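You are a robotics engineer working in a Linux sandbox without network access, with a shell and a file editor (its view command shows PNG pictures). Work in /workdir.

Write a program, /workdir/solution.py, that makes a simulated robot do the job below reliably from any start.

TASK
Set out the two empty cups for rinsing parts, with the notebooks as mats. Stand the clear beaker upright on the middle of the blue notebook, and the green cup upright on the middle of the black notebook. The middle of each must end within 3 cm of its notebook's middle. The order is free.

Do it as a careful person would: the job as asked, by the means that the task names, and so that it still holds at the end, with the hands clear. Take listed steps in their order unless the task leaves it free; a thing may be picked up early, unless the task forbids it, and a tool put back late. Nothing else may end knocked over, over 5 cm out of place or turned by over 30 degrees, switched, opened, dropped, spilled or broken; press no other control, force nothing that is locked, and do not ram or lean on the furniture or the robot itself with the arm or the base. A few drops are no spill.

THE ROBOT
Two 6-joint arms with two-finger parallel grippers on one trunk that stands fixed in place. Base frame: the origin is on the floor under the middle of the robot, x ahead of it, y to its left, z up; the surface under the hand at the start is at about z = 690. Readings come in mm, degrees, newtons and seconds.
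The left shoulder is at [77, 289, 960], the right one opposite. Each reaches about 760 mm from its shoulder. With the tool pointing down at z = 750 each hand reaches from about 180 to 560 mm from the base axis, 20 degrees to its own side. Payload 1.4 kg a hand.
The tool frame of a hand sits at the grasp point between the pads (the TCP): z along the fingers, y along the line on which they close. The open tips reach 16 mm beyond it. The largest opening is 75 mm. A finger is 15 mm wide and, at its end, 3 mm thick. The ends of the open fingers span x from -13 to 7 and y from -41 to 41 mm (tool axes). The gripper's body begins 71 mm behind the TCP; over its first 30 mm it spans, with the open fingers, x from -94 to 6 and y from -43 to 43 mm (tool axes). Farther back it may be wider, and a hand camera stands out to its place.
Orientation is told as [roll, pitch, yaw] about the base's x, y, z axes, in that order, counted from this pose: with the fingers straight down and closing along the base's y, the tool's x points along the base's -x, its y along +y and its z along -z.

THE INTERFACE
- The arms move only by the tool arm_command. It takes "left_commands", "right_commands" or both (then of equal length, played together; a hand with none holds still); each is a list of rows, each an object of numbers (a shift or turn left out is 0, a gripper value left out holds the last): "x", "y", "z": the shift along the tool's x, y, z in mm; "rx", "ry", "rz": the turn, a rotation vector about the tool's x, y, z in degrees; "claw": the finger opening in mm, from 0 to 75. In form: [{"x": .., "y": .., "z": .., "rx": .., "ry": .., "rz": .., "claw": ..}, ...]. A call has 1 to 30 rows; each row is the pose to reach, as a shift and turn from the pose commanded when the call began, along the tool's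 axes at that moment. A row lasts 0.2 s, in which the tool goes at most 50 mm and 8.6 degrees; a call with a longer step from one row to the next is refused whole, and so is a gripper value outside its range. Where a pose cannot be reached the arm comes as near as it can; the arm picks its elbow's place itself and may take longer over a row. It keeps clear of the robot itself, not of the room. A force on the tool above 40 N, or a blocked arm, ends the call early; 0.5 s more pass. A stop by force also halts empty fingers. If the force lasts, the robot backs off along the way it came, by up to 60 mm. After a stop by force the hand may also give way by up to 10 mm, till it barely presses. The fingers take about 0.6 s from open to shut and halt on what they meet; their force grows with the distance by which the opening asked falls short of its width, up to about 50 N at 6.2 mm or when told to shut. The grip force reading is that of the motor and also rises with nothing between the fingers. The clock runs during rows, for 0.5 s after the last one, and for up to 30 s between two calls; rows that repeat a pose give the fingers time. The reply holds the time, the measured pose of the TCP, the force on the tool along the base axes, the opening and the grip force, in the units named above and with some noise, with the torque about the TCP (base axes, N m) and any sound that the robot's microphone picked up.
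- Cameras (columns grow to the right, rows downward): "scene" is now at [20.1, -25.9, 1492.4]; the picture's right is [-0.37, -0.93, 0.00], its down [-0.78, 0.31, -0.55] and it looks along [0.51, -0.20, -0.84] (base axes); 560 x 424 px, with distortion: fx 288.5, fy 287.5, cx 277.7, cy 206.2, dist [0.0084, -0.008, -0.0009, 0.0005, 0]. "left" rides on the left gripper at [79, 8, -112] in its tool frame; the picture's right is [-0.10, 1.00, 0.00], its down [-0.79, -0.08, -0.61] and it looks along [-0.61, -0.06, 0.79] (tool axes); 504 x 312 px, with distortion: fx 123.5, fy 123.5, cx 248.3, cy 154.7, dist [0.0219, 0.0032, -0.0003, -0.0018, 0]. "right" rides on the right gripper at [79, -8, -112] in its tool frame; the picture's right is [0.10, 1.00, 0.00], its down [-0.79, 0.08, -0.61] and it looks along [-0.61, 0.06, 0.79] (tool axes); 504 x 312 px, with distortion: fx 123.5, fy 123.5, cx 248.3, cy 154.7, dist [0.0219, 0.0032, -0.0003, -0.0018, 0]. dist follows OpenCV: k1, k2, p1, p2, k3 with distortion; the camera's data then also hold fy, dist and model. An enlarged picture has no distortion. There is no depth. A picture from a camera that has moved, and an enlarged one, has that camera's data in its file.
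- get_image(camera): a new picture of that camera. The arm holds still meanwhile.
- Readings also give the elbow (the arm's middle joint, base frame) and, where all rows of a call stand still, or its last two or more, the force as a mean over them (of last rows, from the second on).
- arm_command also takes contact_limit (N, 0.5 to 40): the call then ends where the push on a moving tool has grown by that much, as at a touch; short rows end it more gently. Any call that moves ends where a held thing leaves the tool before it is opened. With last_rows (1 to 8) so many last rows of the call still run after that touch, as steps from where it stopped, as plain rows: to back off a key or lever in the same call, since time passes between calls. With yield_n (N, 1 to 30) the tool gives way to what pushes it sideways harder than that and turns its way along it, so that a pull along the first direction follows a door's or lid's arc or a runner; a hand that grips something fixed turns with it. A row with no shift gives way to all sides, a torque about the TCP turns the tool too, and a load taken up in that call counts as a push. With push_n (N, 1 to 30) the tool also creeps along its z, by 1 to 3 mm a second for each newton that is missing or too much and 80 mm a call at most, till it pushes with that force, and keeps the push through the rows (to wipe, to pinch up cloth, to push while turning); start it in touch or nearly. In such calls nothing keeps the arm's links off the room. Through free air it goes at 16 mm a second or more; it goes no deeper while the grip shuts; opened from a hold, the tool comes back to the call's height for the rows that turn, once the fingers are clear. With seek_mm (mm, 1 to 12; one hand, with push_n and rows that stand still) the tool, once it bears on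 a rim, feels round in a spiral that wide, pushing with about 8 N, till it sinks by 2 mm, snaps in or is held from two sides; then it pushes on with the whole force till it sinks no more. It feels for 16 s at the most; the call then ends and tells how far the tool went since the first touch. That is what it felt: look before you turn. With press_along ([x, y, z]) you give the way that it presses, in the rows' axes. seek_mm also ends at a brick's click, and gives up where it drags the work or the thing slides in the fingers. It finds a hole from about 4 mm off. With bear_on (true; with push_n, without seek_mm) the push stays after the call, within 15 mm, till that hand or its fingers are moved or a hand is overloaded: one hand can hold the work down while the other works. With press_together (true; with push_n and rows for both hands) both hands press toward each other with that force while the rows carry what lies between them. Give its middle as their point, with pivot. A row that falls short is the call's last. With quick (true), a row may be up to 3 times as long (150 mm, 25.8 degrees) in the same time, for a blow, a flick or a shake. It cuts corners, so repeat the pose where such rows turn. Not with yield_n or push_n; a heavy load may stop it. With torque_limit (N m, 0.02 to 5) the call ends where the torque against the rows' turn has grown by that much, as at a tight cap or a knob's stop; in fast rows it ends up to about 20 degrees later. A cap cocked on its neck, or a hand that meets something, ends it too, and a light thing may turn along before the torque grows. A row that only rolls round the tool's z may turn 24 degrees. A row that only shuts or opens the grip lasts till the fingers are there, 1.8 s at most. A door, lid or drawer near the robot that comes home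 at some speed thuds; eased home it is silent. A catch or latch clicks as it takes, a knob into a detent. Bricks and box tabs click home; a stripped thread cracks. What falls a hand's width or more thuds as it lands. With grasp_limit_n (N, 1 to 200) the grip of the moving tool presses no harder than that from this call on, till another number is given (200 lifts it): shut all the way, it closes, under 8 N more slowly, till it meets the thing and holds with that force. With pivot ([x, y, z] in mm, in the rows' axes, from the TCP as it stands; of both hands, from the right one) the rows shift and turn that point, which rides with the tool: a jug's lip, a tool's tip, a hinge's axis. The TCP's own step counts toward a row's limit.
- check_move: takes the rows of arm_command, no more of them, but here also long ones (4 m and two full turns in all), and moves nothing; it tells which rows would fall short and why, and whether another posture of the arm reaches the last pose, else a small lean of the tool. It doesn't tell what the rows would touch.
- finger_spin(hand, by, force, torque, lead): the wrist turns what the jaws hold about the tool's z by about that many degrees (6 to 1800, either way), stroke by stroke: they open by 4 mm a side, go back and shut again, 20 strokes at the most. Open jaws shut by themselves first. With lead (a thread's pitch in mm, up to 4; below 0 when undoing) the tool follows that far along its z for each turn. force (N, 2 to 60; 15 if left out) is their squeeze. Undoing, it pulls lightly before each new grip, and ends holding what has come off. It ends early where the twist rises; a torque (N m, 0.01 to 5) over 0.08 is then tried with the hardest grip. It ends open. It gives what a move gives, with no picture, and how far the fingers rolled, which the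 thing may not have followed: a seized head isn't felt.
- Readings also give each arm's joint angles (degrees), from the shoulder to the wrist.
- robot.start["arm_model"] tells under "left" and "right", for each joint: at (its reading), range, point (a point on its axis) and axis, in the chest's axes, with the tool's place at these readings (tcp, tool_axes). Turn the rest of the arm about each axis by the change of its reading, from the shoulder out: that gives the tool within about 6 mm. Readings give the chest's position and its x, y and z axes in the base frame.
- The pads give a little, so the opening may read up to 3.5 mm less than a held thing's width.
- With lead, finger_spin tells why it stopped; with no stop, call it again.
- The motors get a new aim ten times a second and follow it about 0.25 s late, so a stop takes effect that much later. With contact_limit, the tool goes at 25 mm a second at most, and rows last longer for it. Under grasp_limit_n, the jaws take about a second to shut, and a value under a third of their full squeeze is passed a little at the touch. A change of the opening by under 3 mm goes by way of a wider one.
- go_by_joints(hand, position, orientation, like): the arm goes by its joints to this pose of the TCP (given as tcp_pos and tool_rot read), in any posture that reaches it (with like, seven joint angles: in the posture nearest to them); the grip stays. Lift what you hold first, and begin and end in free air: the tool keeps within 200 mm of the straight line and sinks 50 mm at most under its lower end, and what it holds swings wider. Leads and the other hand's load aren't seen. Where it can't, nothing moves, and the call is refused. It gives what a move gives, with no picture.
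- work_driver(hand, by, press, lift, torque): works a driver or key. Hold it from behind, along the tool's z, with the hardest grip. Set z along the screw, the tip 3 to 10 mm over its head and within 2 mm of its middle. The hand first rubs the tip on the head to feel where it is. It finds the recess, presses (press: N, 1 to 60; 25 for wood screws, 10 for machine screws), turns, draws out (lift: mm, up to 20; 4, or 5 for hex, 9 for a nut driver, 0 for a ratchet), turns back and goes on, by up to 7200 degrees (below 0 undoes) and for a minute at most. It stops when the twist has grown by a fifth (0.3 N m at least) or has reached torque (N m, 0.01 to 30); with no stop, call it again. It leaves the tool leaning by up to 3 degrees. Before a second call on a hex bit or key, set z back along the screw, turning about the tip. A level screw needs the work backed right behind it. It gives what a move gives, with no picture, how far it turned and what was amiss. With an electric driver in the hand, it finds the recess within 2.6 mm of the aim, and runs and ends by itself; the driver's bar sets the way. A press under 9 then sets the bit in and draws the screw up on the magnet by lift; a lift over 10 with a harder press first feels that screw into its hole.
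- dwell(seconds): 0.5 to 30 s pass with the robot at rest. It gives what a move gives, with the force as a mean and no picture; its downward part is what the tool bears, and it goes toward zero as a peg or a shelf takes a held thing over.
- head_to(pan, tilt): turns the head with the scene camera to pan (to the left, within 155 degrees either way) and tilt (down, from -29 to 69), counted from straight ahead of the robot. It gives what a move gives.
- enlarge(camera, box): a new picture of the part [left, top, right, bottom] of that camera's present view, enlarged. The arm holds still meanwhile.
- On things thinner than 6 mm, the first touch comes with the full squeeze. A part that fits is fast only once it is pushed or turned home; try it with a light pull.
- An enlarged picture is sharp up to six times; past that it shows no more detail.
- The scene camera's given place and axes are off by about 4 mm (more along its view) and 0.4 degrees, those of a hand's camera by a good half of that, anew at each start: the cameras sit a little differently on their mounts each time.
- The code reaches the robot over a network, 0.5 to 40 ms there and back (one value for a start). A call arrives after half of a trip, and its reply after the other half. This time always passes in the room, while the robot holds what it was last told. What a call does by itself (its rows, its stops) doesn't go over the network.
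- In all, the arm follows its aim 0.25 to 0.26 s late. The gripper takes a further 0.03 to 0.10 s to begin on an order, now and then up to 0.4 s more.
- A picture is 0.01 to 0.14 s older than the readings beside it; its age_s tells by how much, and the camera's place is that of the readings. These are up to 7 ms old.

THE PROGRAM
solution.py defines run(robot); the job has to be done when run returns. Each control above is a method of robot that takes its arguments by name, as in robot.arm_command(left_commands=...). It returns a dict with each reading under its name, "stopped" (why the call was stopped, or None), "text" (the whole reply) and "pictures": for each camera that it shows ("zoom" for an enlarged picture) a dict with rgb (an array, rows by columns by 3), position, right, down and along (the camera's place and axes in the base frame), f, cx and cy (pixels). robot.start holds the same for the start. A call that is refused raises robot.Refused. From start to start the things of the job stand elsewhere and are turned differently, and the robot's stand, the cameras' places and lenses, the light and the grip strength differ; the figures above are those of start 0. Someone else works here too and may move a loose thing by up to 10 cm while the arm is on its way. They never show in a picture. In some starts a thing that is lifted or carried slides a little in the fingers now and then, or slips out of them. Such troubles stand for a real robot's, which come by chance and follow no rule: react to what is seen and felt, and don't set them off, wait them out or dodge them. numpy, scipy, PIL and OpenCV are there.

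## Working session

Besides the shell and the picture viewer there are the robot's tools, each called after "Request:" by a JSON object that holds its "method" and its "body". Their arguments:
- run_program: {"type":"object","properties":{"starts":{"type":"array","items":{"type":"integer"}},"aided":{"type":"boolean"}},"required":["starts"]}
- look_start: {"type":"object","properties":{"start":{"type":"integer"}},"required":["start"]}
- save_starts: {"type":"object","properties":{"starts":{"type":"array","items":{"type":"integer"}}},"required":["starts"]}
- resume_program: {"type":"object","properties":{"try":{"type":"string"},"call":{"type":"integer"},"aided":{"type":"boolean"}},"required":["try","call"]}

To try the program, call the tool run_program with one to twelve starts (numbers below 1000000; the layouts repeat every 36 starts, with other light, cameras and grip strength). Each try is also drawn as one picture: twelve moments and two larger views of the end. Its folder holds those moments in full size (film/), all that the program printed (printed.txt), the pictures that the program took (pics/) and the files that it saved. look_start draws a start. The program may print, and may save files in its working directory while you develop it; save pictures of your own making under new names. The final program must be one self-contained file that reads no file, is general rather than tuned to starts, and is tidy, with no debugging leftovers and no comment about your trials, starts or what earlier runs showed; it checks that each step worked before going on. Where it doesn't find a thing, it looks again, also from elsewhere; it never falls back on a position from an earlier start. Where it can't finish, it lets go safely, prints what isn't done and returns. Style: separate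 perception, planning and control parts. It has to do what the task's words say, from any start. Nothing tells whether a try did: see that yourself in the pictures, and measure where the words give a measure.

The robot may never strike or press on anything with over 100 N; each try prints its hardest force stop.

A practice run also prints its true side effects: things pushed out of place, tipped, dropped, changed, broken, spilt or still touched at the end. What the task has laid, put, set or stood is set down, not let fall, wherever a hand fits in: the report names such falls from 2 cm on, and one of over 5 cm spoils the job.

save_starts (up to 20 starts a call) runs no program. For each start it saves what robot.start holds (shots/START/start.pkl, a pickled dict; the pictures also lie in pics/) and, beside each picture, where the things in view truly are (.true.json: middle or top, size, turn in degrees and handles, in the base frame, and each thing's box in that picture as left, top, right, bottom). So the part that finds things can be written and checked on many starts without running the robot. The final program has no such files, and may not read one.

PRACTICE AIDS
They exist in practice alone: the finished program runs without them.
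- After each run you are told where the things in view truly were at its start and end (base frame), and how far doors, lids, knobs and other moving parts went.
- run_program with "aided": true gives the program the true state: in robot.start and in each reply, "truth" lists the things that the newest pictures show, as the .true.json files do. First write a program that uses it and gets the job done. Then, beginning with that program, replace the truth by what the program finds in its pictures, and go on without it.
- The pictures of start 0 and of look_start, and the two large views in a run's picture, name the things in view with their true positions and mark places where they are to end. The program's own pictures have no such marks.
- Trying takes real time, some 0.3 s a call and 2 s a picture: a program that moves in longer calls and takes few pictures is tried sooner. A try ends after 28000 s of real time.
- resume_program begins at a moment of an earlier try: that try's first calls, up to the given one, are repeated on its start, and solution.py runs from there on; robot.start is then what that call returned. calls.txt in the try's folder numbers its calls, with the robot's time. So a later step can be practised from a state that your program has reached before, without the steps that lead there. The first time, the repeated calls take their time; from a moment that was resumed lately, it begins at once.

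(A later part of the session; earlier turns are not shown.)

View /workdir/dev/m0.png

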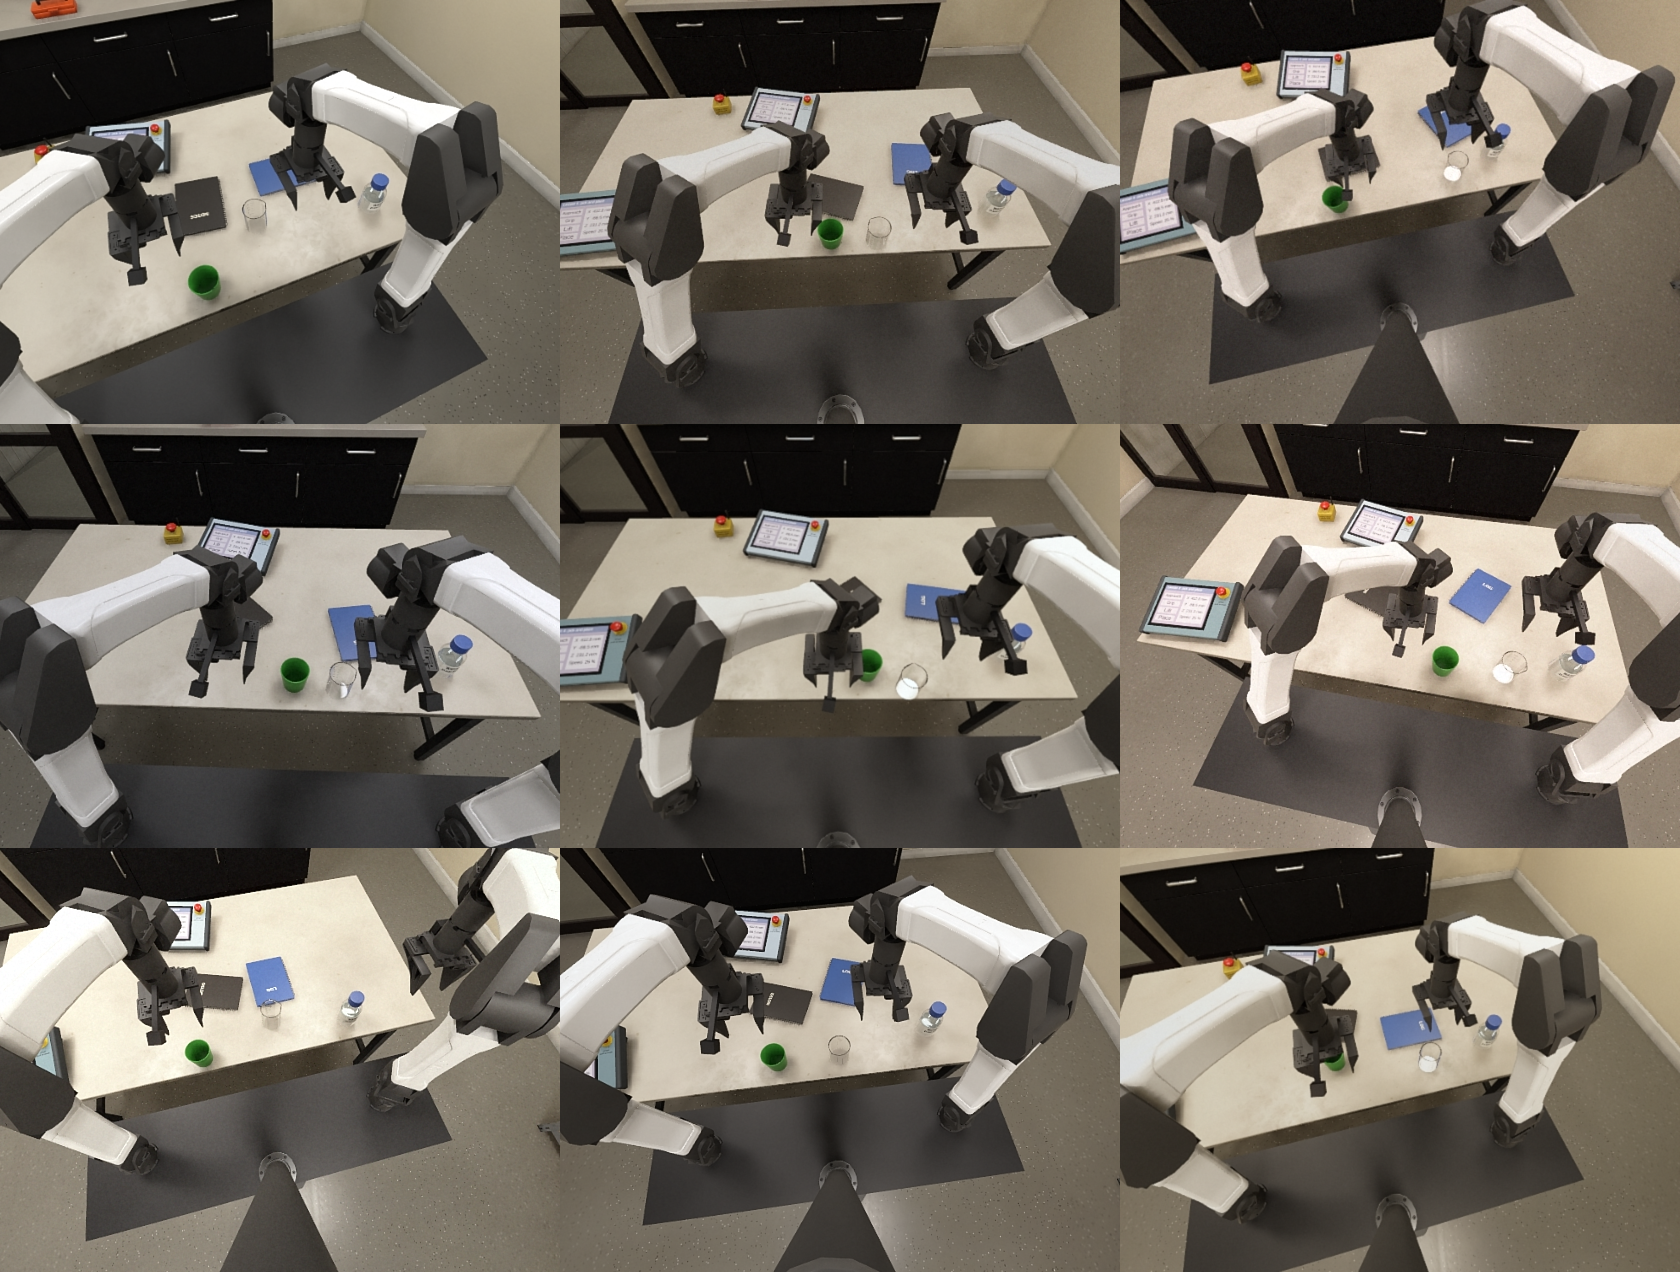

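View /workdir/dev/m1.png

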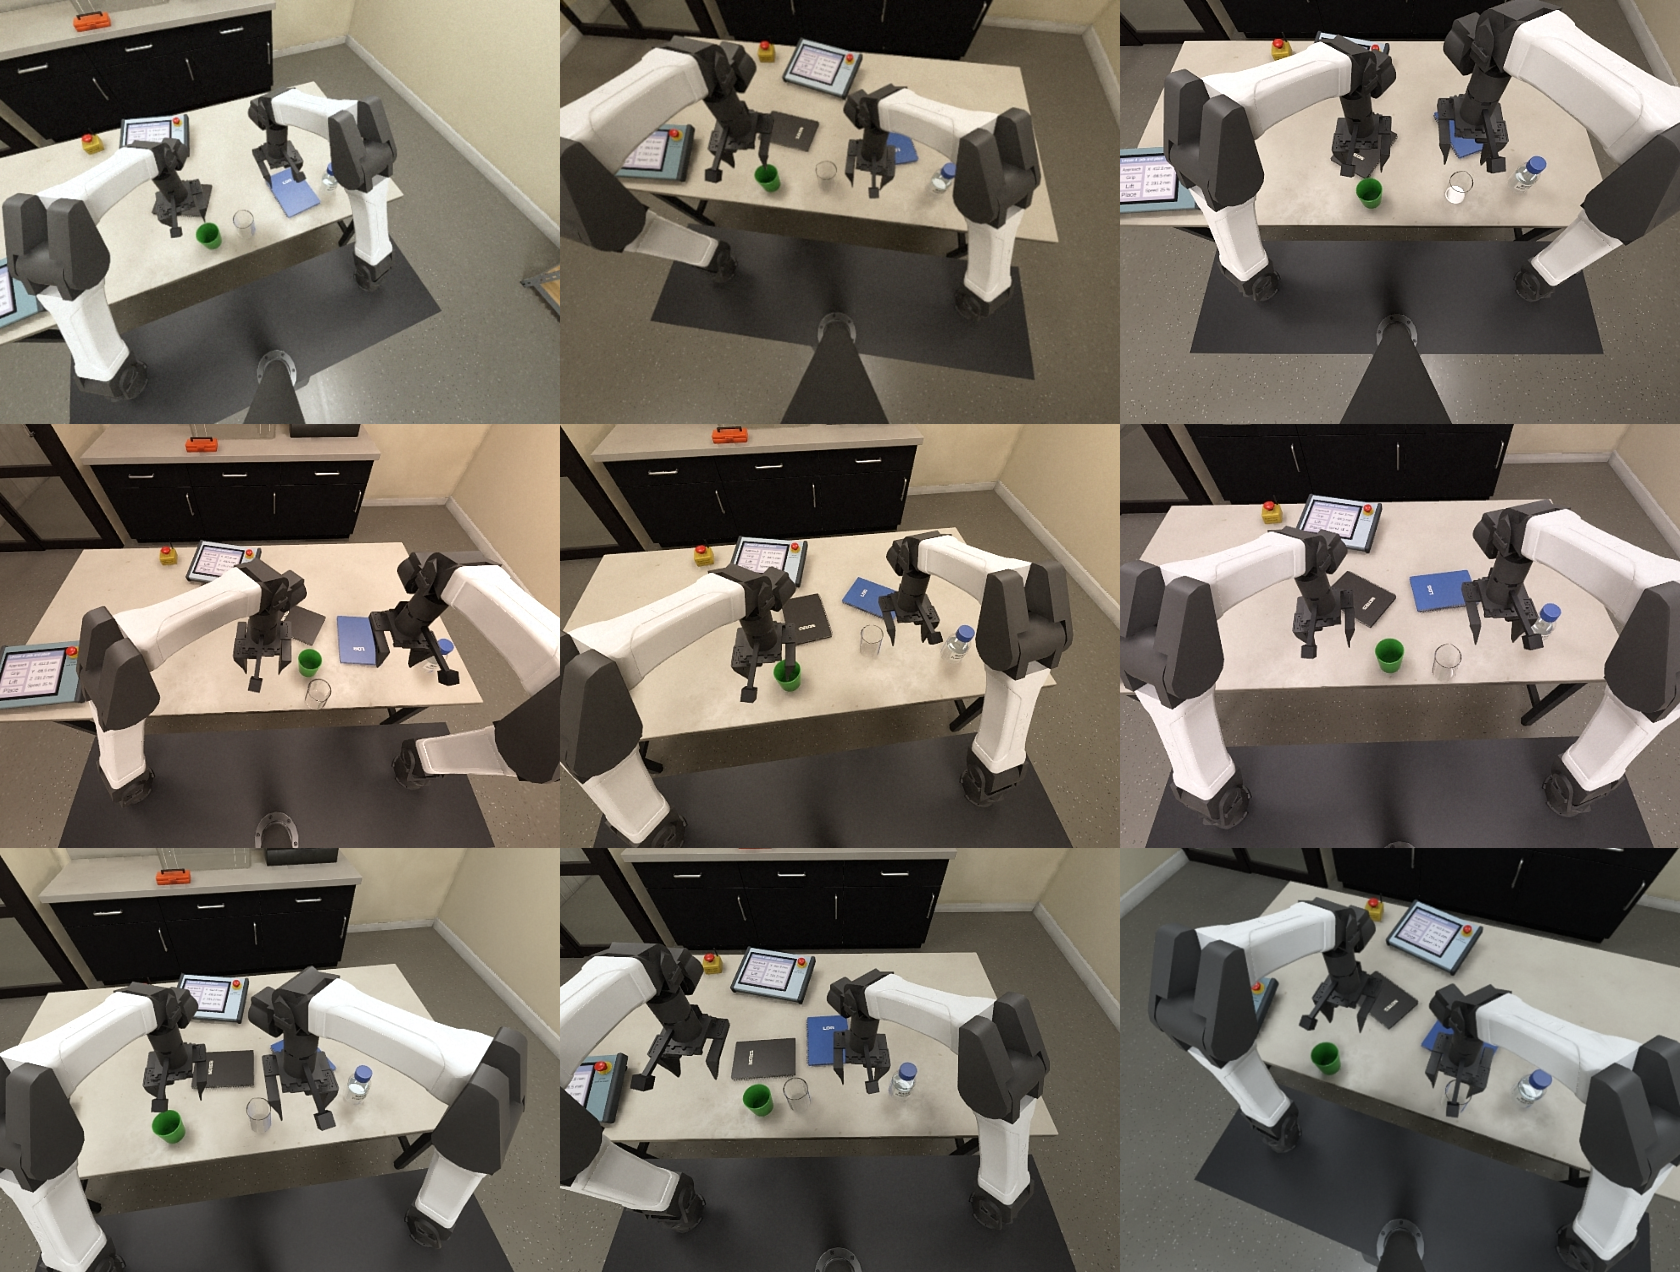

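View /workdir/dev/m2.png

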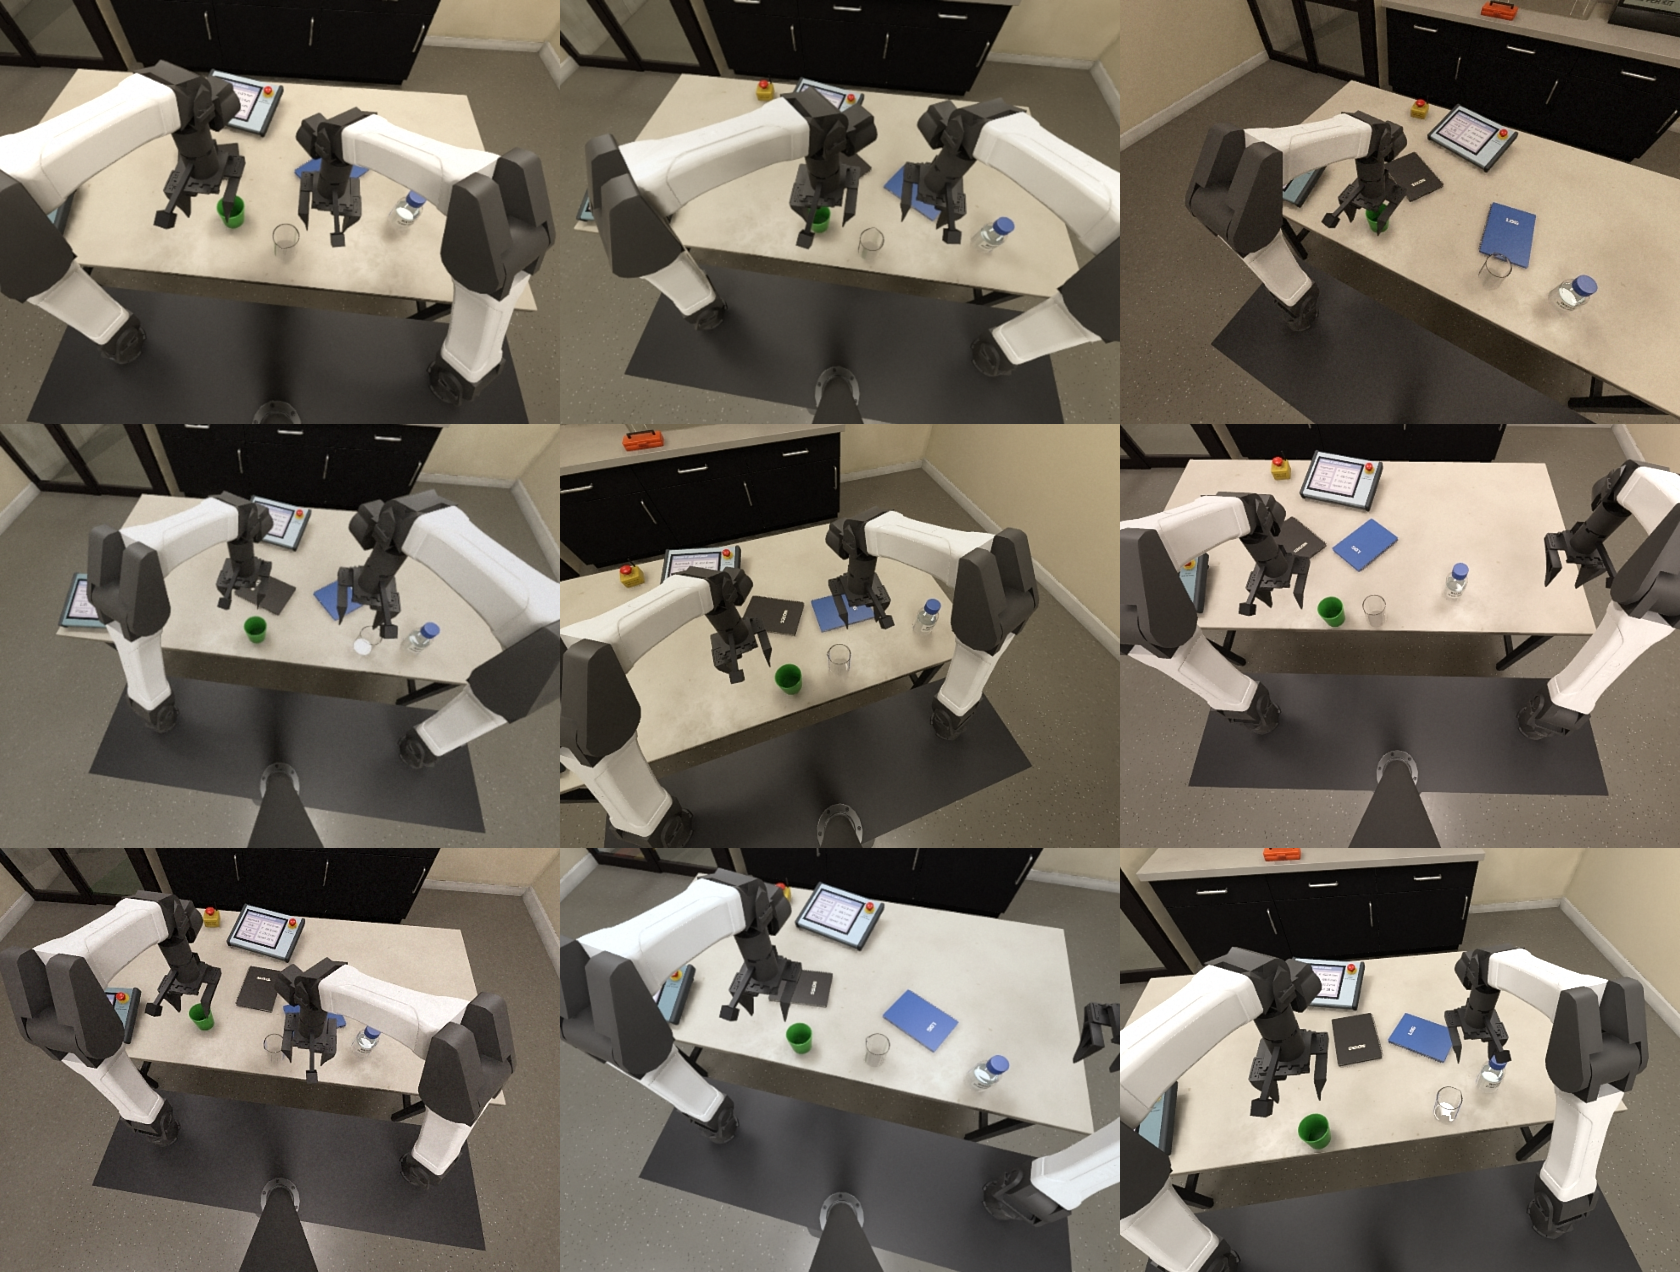

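View /workdir/dev/m3.png

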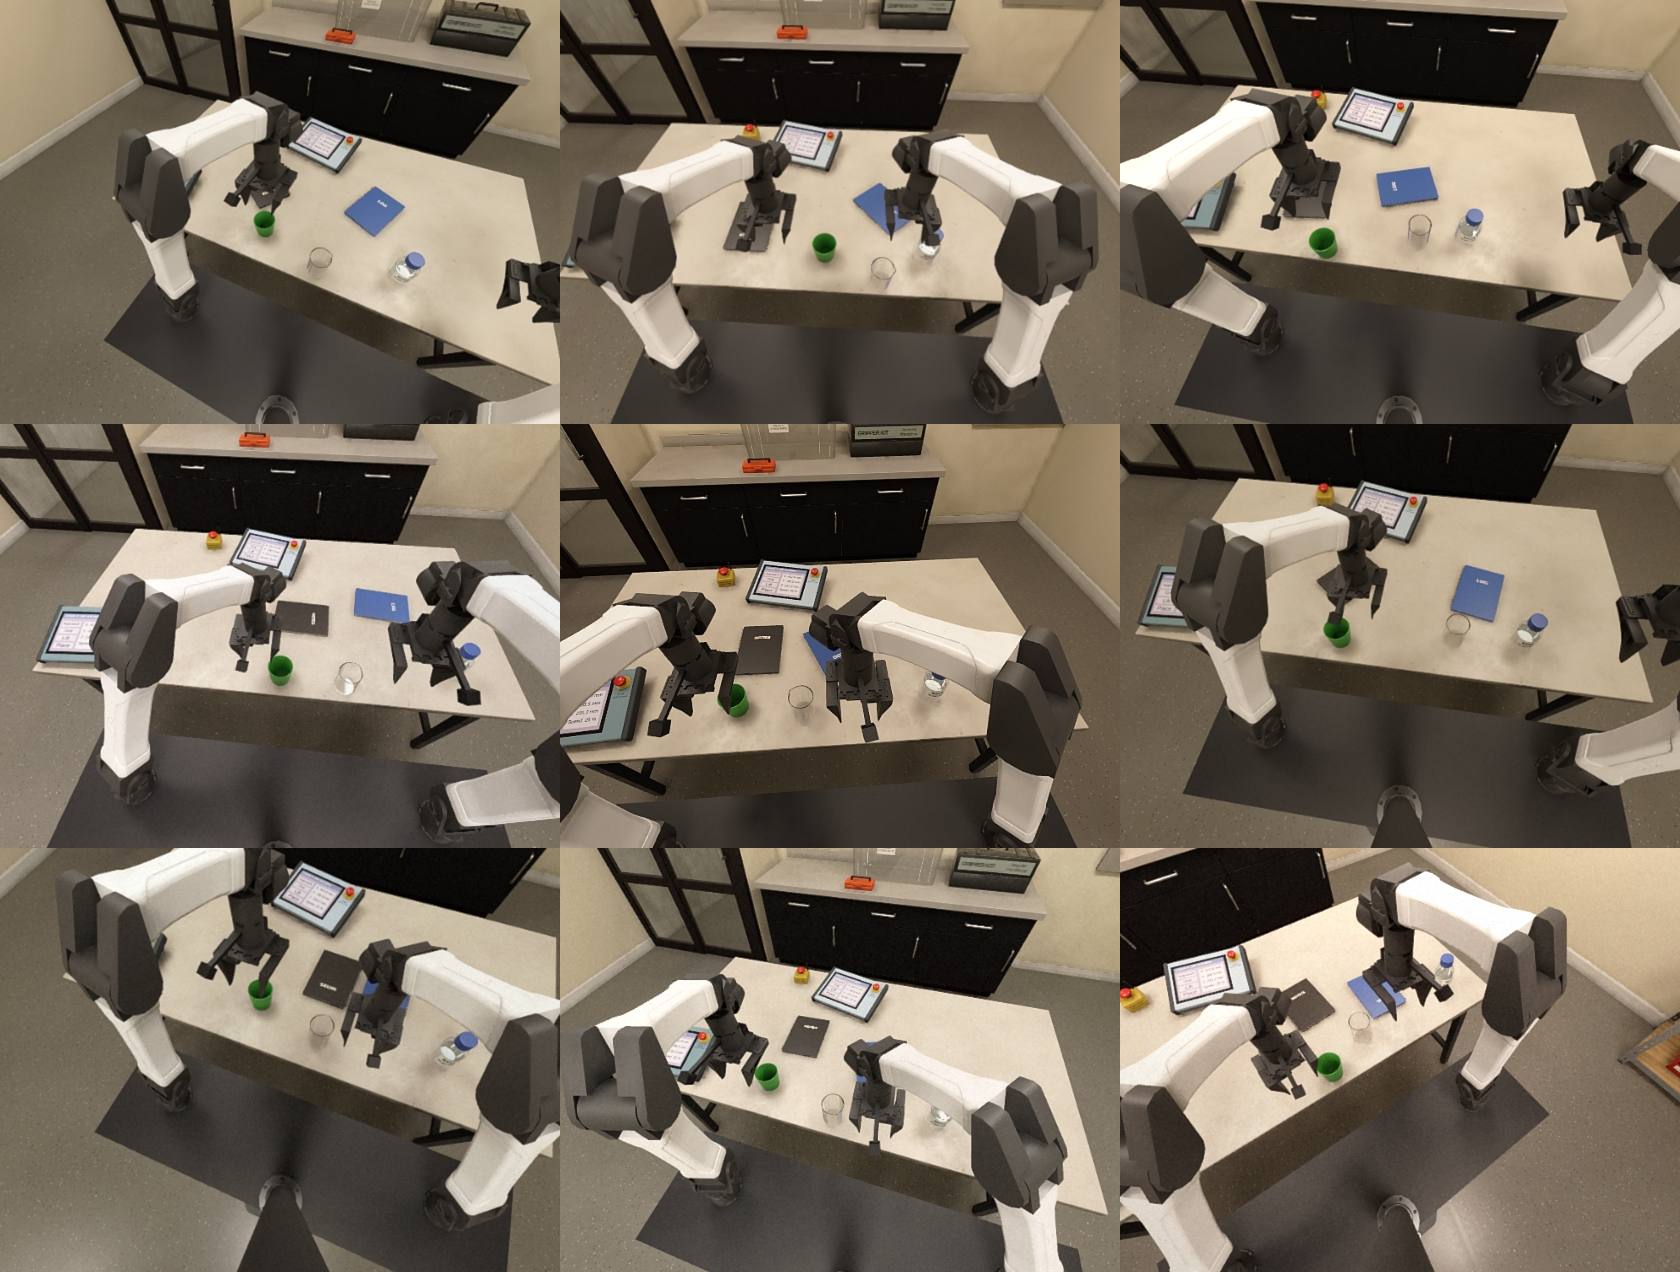

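```bash
cd /workdir; cat > solution.py <<'E'
import numpy as np, pickle, time
def show(tag, r):
    print('---', tag, time.time(), [k for k in r.keys()], list(r.get('pictures', {}).keys()))
    print(r['text'])
def run(robot):
    r = robot.head_to(pan=0, tilt=57); show('head', r)
    r = robot.check_move(right_commands=[{'x': -100}, {'x': -600}]); show('check', r)
    r = robot.go_by_joints(hand='left', position=[230, 450, 980], orientation=[0, 0, 40]); show('gbj', r)
    r = robot.go_by_joints(hand='right', position=[230, -450, 980], orientation=[0, 0, -40]); show('gbj', r)
    r = robot.get_image(camera='scene'); show('img', r)
    for box in ([140, 110, 420, 322], [280, 190, 380, 266], [210, 230, 310, 330]):
        r = robot.enlarge(camera='scene', box=box)
        p = r['pictures']['zoom']; print(time.time(), r['text'], {k: (v if k != 'rgb' else v.shape) for k, v in p.items()})
    r = robot.arm_command(right_commands=[{'z': -10, 'claw': 40}]); show('arm', r)
    r = robot.go_by_joints(hand='right', position=[440, -185, 850], orientation=[0, -45, 20]); show('gbj', r)
    r = robot.get_image(camera='right'); print(r['truth'])
    r = robot.enlarge(camera='right', box=[150, 60, 350, 220])
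    p = r['pictures']['zoom']; print({k: (v if k != 'rgb' else v.shape) for k, v in p.items()})
    r = robot.enlarge(camera='scene', box=[260, 170, 460, 330])
E
```

```text
(no output)
```

Request:
{"method": "run_program", "body": {"starts": [0], "aided": true}}

```text
start 0: the program ran to its end; ended at 7 s after 13 calls; force stops 0; side effects: none; picture: runs/003_start0/film.png
truly, at the start (base frame, mm): lab beaker middle [470.0, -136.0, 737.0], turned 103.0 degrees; log book middle [639.0, -292.0, 696.0], turned 177.0 degrees; scrap cup middle [323.0, 57.0, 728.0], turned 20.0 degrees; notebook middle [607.0, 14.0, 696.0], turned 82.0 degrees; rinse bottle cap middle [400.0, -506.0, 819.0], turned -90.0 degrees; rinse bottle middle [400.0, -506.0, 758.0], turned -90.0 degrees
truly, at the end (base frame, mm): lab beaker middle [470.0, -136.0, 737.0], turned 103.0 degrees; log book middle [639.0, -292.0, 696.0], turned 177.0 degrees; scrap cup middle [323.0, 57.0, 728.0], turned 20.0 degrees; notebook middle [607.0, 14.0, 696.0], turned 82.0 degrees; rinse bottle cap middle [400.0, -506.0, 819.0], turned -90.0 degrees; rinse bottle middle [400.0, -506.0, 758.0], turned -90.0 degrees; teaching panel stop button middle [457.0, 670.0, 772.0], slid to 0.0 (shut 0.0, open 5.0); teaching panel middle [397.0, 772.0, 730.0], turned -86.0 degrees
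truly, parts that move: teaching panel stop button slides from 0 (shut) to 5 (open) mm: 0 at the start, 0 to 0 on the way, 0 at the end
ool_rot', 'left_wrist_force', 'left_torque', 'left_finger_gap', 'left_gripper_force', 'left_joint angles', 'left_elbow', 'right_tcp_pos', 'right_tool_rot', 'right_wrist_force', 'right_torque', 'right_finger_gap', 'right_gripper_force', 'right_joint angles', 'right_elbow', 'chest position', 'chest axes', 'head pan, tilt', 'truth', 'pictures'] []
t: 6.8
left_tcp_pos: [232.1, 453.1, 979.1]
left_tool_rot: [0.6, -0.4, 40.1]
left_wrist_force: [2.4, 1.2, 0.4]
left_torque: [0.07, -0.01, 0.05]
left_finger_gap: 74.9
left_gripper_force: 0.0
left_joint angles: [-41.1, 0.0, 0.0, 104.7, 74.8, 90.6, -1.0]
left_elbow: [75.0, 313.1, 1224.0]
right_tcp_pos: [443.7, -185.4, 855.7]
right_tool_rot: [-0.1, -45.9, 19.4]
right_wrist_force: [-0.9, -1.4, 2.1]
right_torque: [-0.02, 0.04, 0.0]
right_finger_gap: 39.9
right_gripper_force: 0.0
right_joint angles: [15.9, 10.4, 0.0, 134.2, -10.5, 87.5, -2.5]
right_elbow: [125.0, -280.9, 1219.9]
chest position: [-0.2, 0.1, 960.2]
chest axes: [[1.0, 0.0001, 0.0], [-0.0001, 1.0, 0.0], [0.0, 0.0, 1.0]]
head pan, tilt: [0.0, 57.0]
[{'name': 'lab beaker', 'centre': [470.0, -136.0, 737.0], 'size': [75.0, 71.0, 95.0], 'yaw': 103.0, 'tilt': 0, 'foot_top_z': [690.0, 785.0]}, {'name': 'log book', 'centre': [639.0, -292.0, 696.0], 'size': [155.0, 210.0, 13.0], 'yaw': 177.0, 'tilt': 0, 'foot_top_z': [690.0, 703.0]}, {'name': 'scrap cup', 'centre': [323.0, 57.0, 728.0], 'size': [80.0, 78.0, 75.0], 'yaw': 20.0, 'tilt': 0, 'foot_top_z': [690.0, 765.0]}, {'name': 'notebook', 'centre': [607.0, 14.0, 696.0], 'size': [155.0, 210.0, 13.0], 'yaw': 82.0, 'tilt': 0, 'foot_top_z': [690.0, 703.0]}, {'name': 'rinse bottle cap', 'centre': [400.0, -506.0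, 819.0], 'size': [47.0, 47.0, 26.0], 'yaw': -90.0, 'tilt': 0, 'foot_top_z': [806.0, 832.0]}, {'name': 'rinse bottle', 'centre': [400.0, -506.0, 758.0], 'size': [70.0, 70.0, 136.0], 'yaw': -90.0, 'tilt': 0, 'foot_top_z': [690.0, 826.0]}, {'name': 'teaching panel stop button', 'centre': [457.0, 670.0, 772.0], 'handles': [[456.0, 670.0, 775.0]], 'moves': 'slides', 'axis': [0.2, 0.01, -0.98], 'now': 0.0, 'shut_open': [0.0, 5.0]}, {'name': 'teaching panel', 'centre': [397.0, 772.0, 730.0], 'size': [300.0, 222.0, 80.0], 'yaw': -86.0, 'tilt': 0, 'foot_top_z': [689.0, 770.0]}]
{'position': array([ 317.8, -238.1,  875.7]), 'right': array([-0.394 ,  0.9163, -0.0709]), 'down': array([0.0752, 0.109 , 0.9912]), 'along': array([ 0.9161,  0.3853, -0.1118]), 'f': 244.0, 'cx': 247.9, 'cy': 184.3, 'age_s': 0.115, 'rgb': (313, 504, 3)}
```

```bash
cd /workdir; ls -R runs/003_start0; cat runs/003_start0/calls.txt | cut -c1-200; grep -v -E "^(left_(tor|el|gr|fi)|right_(tor|el|gr)|chest|head)" runs/003_start0/printed.txt | sed -e "s/\['stopped.*'pictures'\]//" | cut -c1-420 | head -90
```

```text
runs/003_start0:
calls.txt
film
film.png
pics
printed.txt
solution.py

runs/003_start0/film:
00_0s.png
01_0s.png
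02_0s.png
03_4s.png
04_4s.png
05_4s.png
06_4s.png
07_4s.png
08_4s.png
09_7s.png
10_7s.png
11_7s.png

runs/003_start0/pics:
000_left.json
000_left.png
000_right.json
000_right.png
000_scene.json
000_scene.png
005_scene.json
005_scene.png
006_zoom.json
006_zoom.png
007_zoom.json
007_zoom.png
008_zoom.json
008_zoom.png
011_right.json
011_right.png
012_zoom.json
012_zoom.png
013_zoom.json
013_zoom.png
1 1.3 s head_to
2 1.3 s check_move
3 2.8 s go_by_joints
4 4.2 s go_by_joints
5 4.2 s get_image
6 4.2 s enlarge
7 4.2 s enlarge
8 4.2 s enlarge
9 5.5 s arm_command
10 6.8 s go_by_joints
11 6.8 s get_image
12 6.8 s enlarge
13 6.8 s enlarge
--- head 1797996137.8090508  []
t: 1.3
left_tcp_pos: [318.0, 104.3, 959.6]
left_tool_rot: [0.1, -0.5, -0.2]
left_wrist_force: [0.0, 0.0, 0.0]
left_joint angles: [33.1, 19.1, 0.0, 86.8, 73.8, 90.3, 32.9]
right_tcp_pos: [321.6, -227.8, 979.7]
right_tool_rot: [0.5, -0.1, 0.0]
right_wrist_force: [-0.2, 0.0, -0.3]
right_finger_gap: 74.9
right_joint angles: [13.1, 8.9, 0.0, 95.0, 75.9, 89.5, 13.0]
--- check 1797996138.051817  []
right hand would fall short: row 2 (row 2: joint 4 at its end (1 is at the shoulder); short by 481.0 mm and 0.0 degrees; no clear posture reaches the last pose from here)
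--- gbj 1797996139.360236  []
t: 2.8
left_tcp_pos: [232.2, 453.5, 979.1]
left_tool_rot: [0.6, -0.5, 40.1]
left_wrist_force: [4.1, 2.1, 2.3]
left_joint angles: [-41.1, 0.0, 0.0, 104.7, 74.8, 90.6, -1.0]
right_tcp_pos: [321.6, -227.7, 979.7]
right_tool_rot: [0.5, -0.1, 0.0]
right_wrist_force: [0.9, 0.1, -0.2]
right_finger_gap: 74.9
right_joint angles: [13.1, 8.9, 0.0, 95.0, 75.9, 89.5, 13.0]
--- gbj 1797996140.6764185  []
t: 4.2
left_tcp_pos: [232.3, 453.1, 979.1]
left_tool_rot: [0.6, -0.5, 40.1]
left_wrist_force: [2.9, 2.0, 1.2]
left_joint angles: [-41.1, 0.0, 0.0, 104.7, 74.8, 90.6, -1.0]
right_tcp_pos: [233.2, -452.1, 979.1]
right_tool_rot: [-0.2, -0.3, -40.0]
right_wrist_force: [3.5, -2.0, 1.9]
right_finger_gap: 74.9
right_joint angles: [-40.9, 0.3, 0.0, 104.5, 75.0, 90.2, -1.0]
--- img 1797996141.4134502  ['scene']
taken
1797996142.113429 1.98 times; it has an f, cx and cy of its own {'position': array([  24.6,   -0. , 1492. ]), 'right': array([-5.e-04, -1.e+00,  0.e+00]), 'down': array([-8.391e-01,  5.000e-04, -5.439e-01]), 'along': array([ 5.439e-01, -3.000e-04, -8.391e-01]), 'f': 570.0, 'cx': 275.6, 'cy': 190.3, 'age_s': 0.092, 'rgb': (420, 560, 3)}
1797996142.5200613 5.51 times; it has an f, cx and cy of its own {'position': array([  24.6,   -0. , 1492. ]), 'right': array([-5.e-04, -1.e+00,  0.e+00]), 'down': array([-8.391e-01,  4.000e-04, -5.439e-01]), 'along': array([ 5.439e-01, -3.000e-04, -8.391e-01]), 'f': 1588.6, 'cx': -7.7, 'cy': 89.3, 'age_s': 0.102, 'rgb': (420, 560, 3)}
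1797996142.8719099 4.18 times; it has an f, cx and cy of its own {'position': array([  24.6,   -0. , 1492. ]), 'right': array([-5.e-04, -1.e+00,  0.e+00]), 'down': array([-8.391e-01,  4.000e-04, -5.439e-01]), 'along': array([ 5.439e-01, -3.000e-04, -8.391e-01]), 'f': 1207.2, 'cx': 354.0, 'cy': -99.9, 'age_s': 0.089, 'rgb': (420, 560, 3)}
--- arm 1797996143.6572087  []
t: 5.5
left_tcp_pos: [232.2, 453.1, 979.1]
left_tool_rot: [0.6, -0.5, 40.1]
left_wrist_force: [2.8, 1.7, 1.6]
left_joint angles: [-41.1, 0.0, 0.0, 104.7, 74.8, 90.6, -1.0]
right_tcp_pos: [229.1, -449.1, 986.8]
right_tool_rot: [-0.1, 0.8, -40.1]
right_wrist_force: [-0.3, 1.0, -2.4]
right_finger_gap: 39.9
right_joint angles: [-41.1, 0.1, 0.0, 103.1, 77.5, 90.1, -1.0]
right joints allow a turn about the tool's z of: [120.0, -120.0]
--- gbj 1797996144.4096656  []
t: 6.8
left_tcp_pos: [232.1, 453.1, 979.1]
left_tool_rot: [0.6, -0.4, 40.1]
left_wrist_force: [2.4, 1.2, 0.4]
left_joint angles: [-41.1, 0.0, 0.0, 104.7, 74.8, 90.6, -1.0]
right_tcp_pos: [443.7, -185.4, 855.7]
right_tool_rot: [-0.1, -45.9, 19.4]
right_wrist_force: [-0.9, -1.4, 2.1]
right_finger_gap: 39.9
right_joint angles: [15.9, 10.4, 0.0, 134.2, -10.5, 87.5, -2.5]
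[{'name': 'lab beaker', 'centre': [470.0, -136.0, 737.0], 'size': [75.0, 71.0, 95.0], 'yaw': 103.0, 'tilt': 0, 'foot_top_z': [690.0, 785.0]}, {'name': 'log book', 'centre': [639.0, -292.0, 696.0], 'size': [155.0, 210.0, 13.0], 'yaw': 177.0, 'tilt': 0, 'foot_top_z': [690.0, 703.0]}, {'name': 'scrap cup', 'centre': [323.0, 57.0, 728.0], 'size': [80.0, 78.0, 75.0], 'yaw': 20.0, 'tilt': 0, 'foot_top_z': [690.0, 765.0]}, 
{'position': array([ 317.8, -238.1,  875.7]), 'right': array([-0.394 ,  0.9163, -0.0709]), 'down': array([0.0752, 0.109 , 0.9912]), 'along': array([ 0.9161,  0.3853, -0.1118]), 'f': 244.0, 'cx': 247.9, 'cy': 184.3, 'age_s': 0.115, 'rgb': (313, 504, 3)}
```

View /workdir/runs/003_start0/film.png

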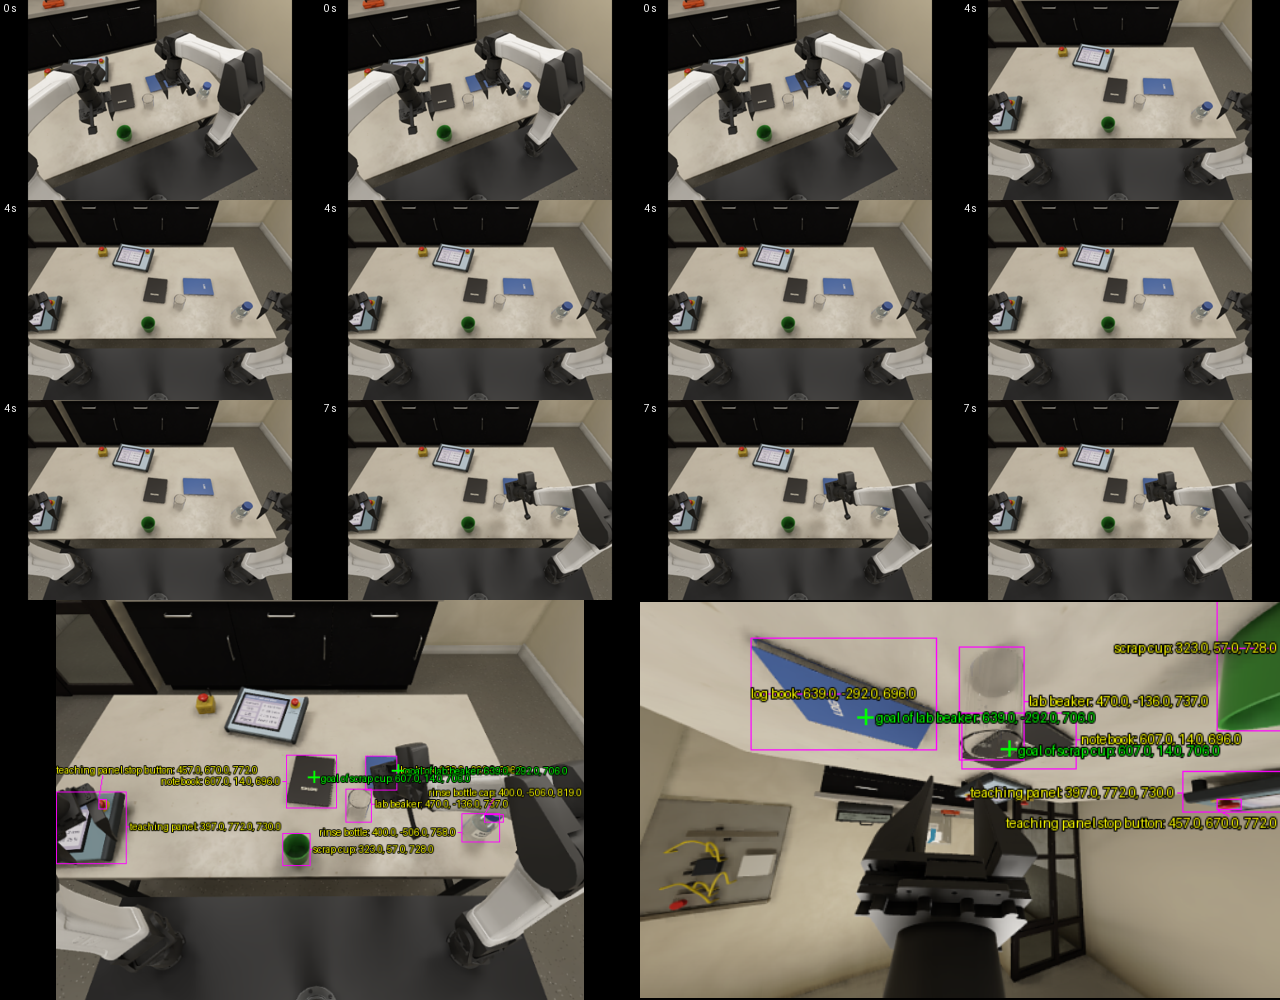

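```bash
cd /workdir; cat > dev/mont.py <<'E'
import sys,cv2,numpy as np
def mont(ims,cols=3,w=560,h=420,labels=None):
    out=[]
    for i,im in enumerate(ims):
        s=min(w/im.shape[1],h/im.shape[0]); im=cv2.resize(im,None,fx=s,fy=s,interpolation=cv2.INTER_AREA)
        c=np.zeros((h,w,3),np.uint8); im=im[:h,:w]; c[:im.shape[0],:im.shape[1]]=im
        if labels: cv2.putText(c,str(labels[i]),(3,14),0,0.45,(0,0,255),1)
        out.append(c)
    while len(out)%cols: out.append(np.zeros((h,w,3),np.uint8))
    return np.vstack([np.hstack(out[i:i+cols]) for i in range(0,len(out),cols)])
if __name__=='__main__':
    cols=int(sys.argv[1]); w=int(sys.argv[2]); fs=sys.argv[3:]
    cv2.imwrite('/workdir/dev/view.png',mont([cv2.imread(f) for f in fs],cols,w,w*3//4,[f.replace('runs/','').replace('/pics','') for f in fs]))
E
cd runs/003_start0/pics; python3 /workdir/dev/mont.py 3 560 006_zoom.png 007_zoom.png 008_zoom.png 011_right.png 012_zoom.png 013_zoom.png
```

```text
(no output)
```

View /workdir/dev/view.png

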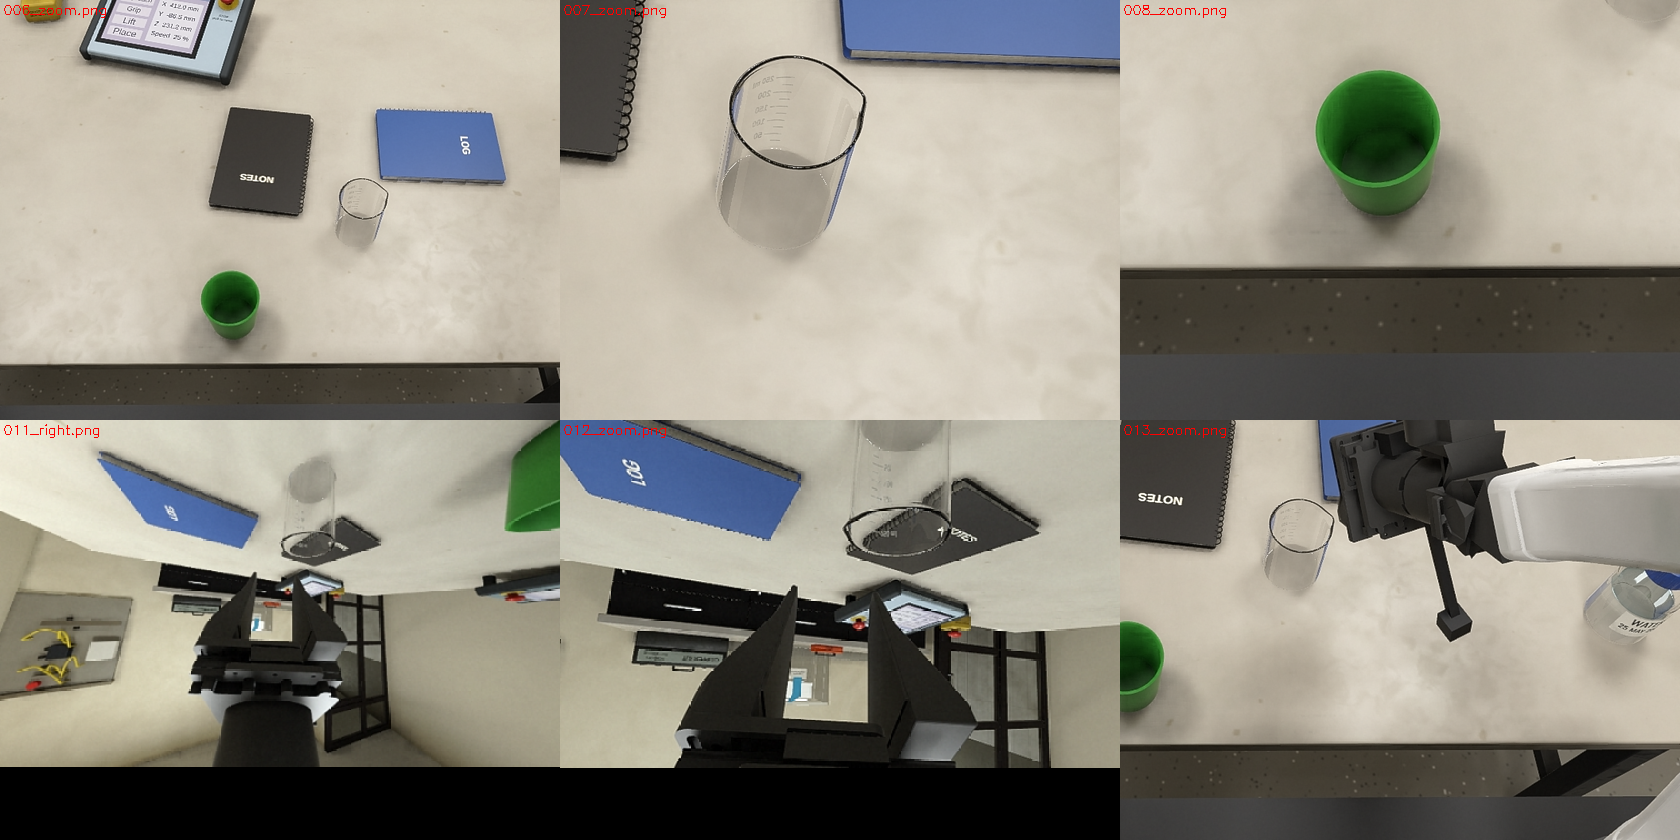

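```bash
cd /workdir; cat > dev/base.py <<'E'
import numpy as np, pickle, time
from scipy.spatial.transform import Rotation as Rot
DOWN = np.diag([-1., 1., -1.])
def rot(rpy): return Rot.from_euler('xyz', rpy, degrees=True).as_matrix() @ DOWN
def rpy(R): return Rot.from_matrix(R @ DOWN).as_euler('xyz', degrees=True)
class Arm:
    def __init__(s, robot, side):
        s.robot, s.side = robot, side; s.r = robot.start; s.p, s.R = s.pose(); s.sh=np.array([60,300 if side=='left' else -300.])
    def pose(s): return np.array(s.r[s.side+'_tcp_pos']), rot(s.r[s.side+'_tool_rot'])
    def joints(s, p, R):
        s.r = s.robot.go_by_joints(hand=s.side, position=[float(v) for v in p], orientation=[float(v) for v in rpy(R)]); s.p, s.R = np.array(p, float), R
    def move(s, p, R=None, claw=None, step=25, hold=0, **kw):
        R = s.R if R is None else R
        d = s.R.T @ (np.array(p) - s.p); w = Rot.from_matrix(s.R.T @ R).as_rotvec(degrees=True)
        n = int(min(30-hold,max(1, np.ceil(np.linalg.norm(d)/step), np.ceil(np.linalg.norm(w)/6))))
        rows = [dict(zip(['x','y','z','rx','ry','rz'], map(float, np.r_[d, w]*min(i,n)/n))) for i in range(1, n+1+hold)]
        if claw is not None: rows[0]['claw'] = claw
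        s.r = s.robot.arm_command(**{s.side+'_commands': rows}, **kw)
        s.p, s.R = np.array(p, float), R
        if s.r['stopped']:
            print('STOP', s.r['stopped']); s.p, s.R = s.pose()
    def log(s, tag, name):
        r = s.r; t = [t for t in r['truth'] if t['name']==name]
        extra=[l for l in r['text'].split('\n') if not l.startswith(('t:','left_','right_','chest','head','right joints','left joints'))]
        print(tag, 'cmd', s.p.round(0), r[s.side+'_tcp_pos'], r[s.side+'_tool_rot'], 'F', r[s.side+'_wrist_force'], 'gap', r[s.side+'_finger_gap'], r[s.side+'_gripper_force'], *([t[0][k] for k in ('centre','tilt','foot_top_z')] if t else []), *extra)
def truth(r, name): return [t for t in r['truth'] if t['name']==name][0]
E
cat dev/base.py > solution.py; cat >> solution.py <<'E'
def run(robot):
    robot.head_to(pan=0, tilt=57)
    L, Rr = Arm(robot,'left'), Arm(robot,'right')
    L.joints([230,450,980], rot([0,0,40])); Rr.joints([230,-450,980], rot([0,0,-40]))
    for arm, name, rad, side, lean in ((Rr,'lab beaker',34,-1,0),(L,'scrap cup',37,1,7)):
        for th, depth in ((0,14),(30,12),(45,10),(60,6)):
            t = truth(robot.get_image(camera='scene' if th==0 else arm.side), name)
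            c = np.array(t['centre']); top = t['foot_top_z'][1]
            v = c[:2]-arm.sh; yaw = np.degrees(np.arctan2(v[1],v[0]))
            R = rot([0,-th,yaw]); y = R[:,1]
            R = Rot.from_rotvec(np.cross(y,[0,0,1])*-side*lean,degrees=True).as_matrix()@R
            g = np.r_[c[:2], top-depth] + side*rad*y
            print('==',name,th,t['yaw'],yaw)
            if th==0: arm.joints(g+[0,0,90], R)
            arm.move(g+[0,0,50], R, claw=30); robot.get_image(camera=arm.side)
            arm.move(arm.p+(g+[0,0,50]-arm.pose()[0])); arm.log('hover',name)
            arm.move(arm.p-[0,0,50], step=10); arm.log('down',name)
            robot.enlarge(camera=arm.side, box=[130,30,370,200])
            arm.move(arm.p, claw=0, hold=1); arm.log('shut',name)
            arm.move(arm.p+[0,0,40], step=10, hold=2); arm.log('lift',name)
            robot.enlarge(camera=arm.side, box=[130,30,370,200])
            arm.r=robot.dwell(seconds=3); arm.log('dwell',name)
            arm.move(arm.p-[0,0,50], step=4, contact_limit=5); arm.log('set',name)
            arm.move(arm.p, claw=30, hold=1); arm.log('open',name)
            arm.move(arm.p+[0,0,60], step=15); arm.log('up',name)
        arm.move(arm.p+[0,0,100]); sg=1 if arm is L else -1
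        arm.joints([230,450*sg,980], rot([0,0,40*sg]))
E
```

```text
(no output)
```

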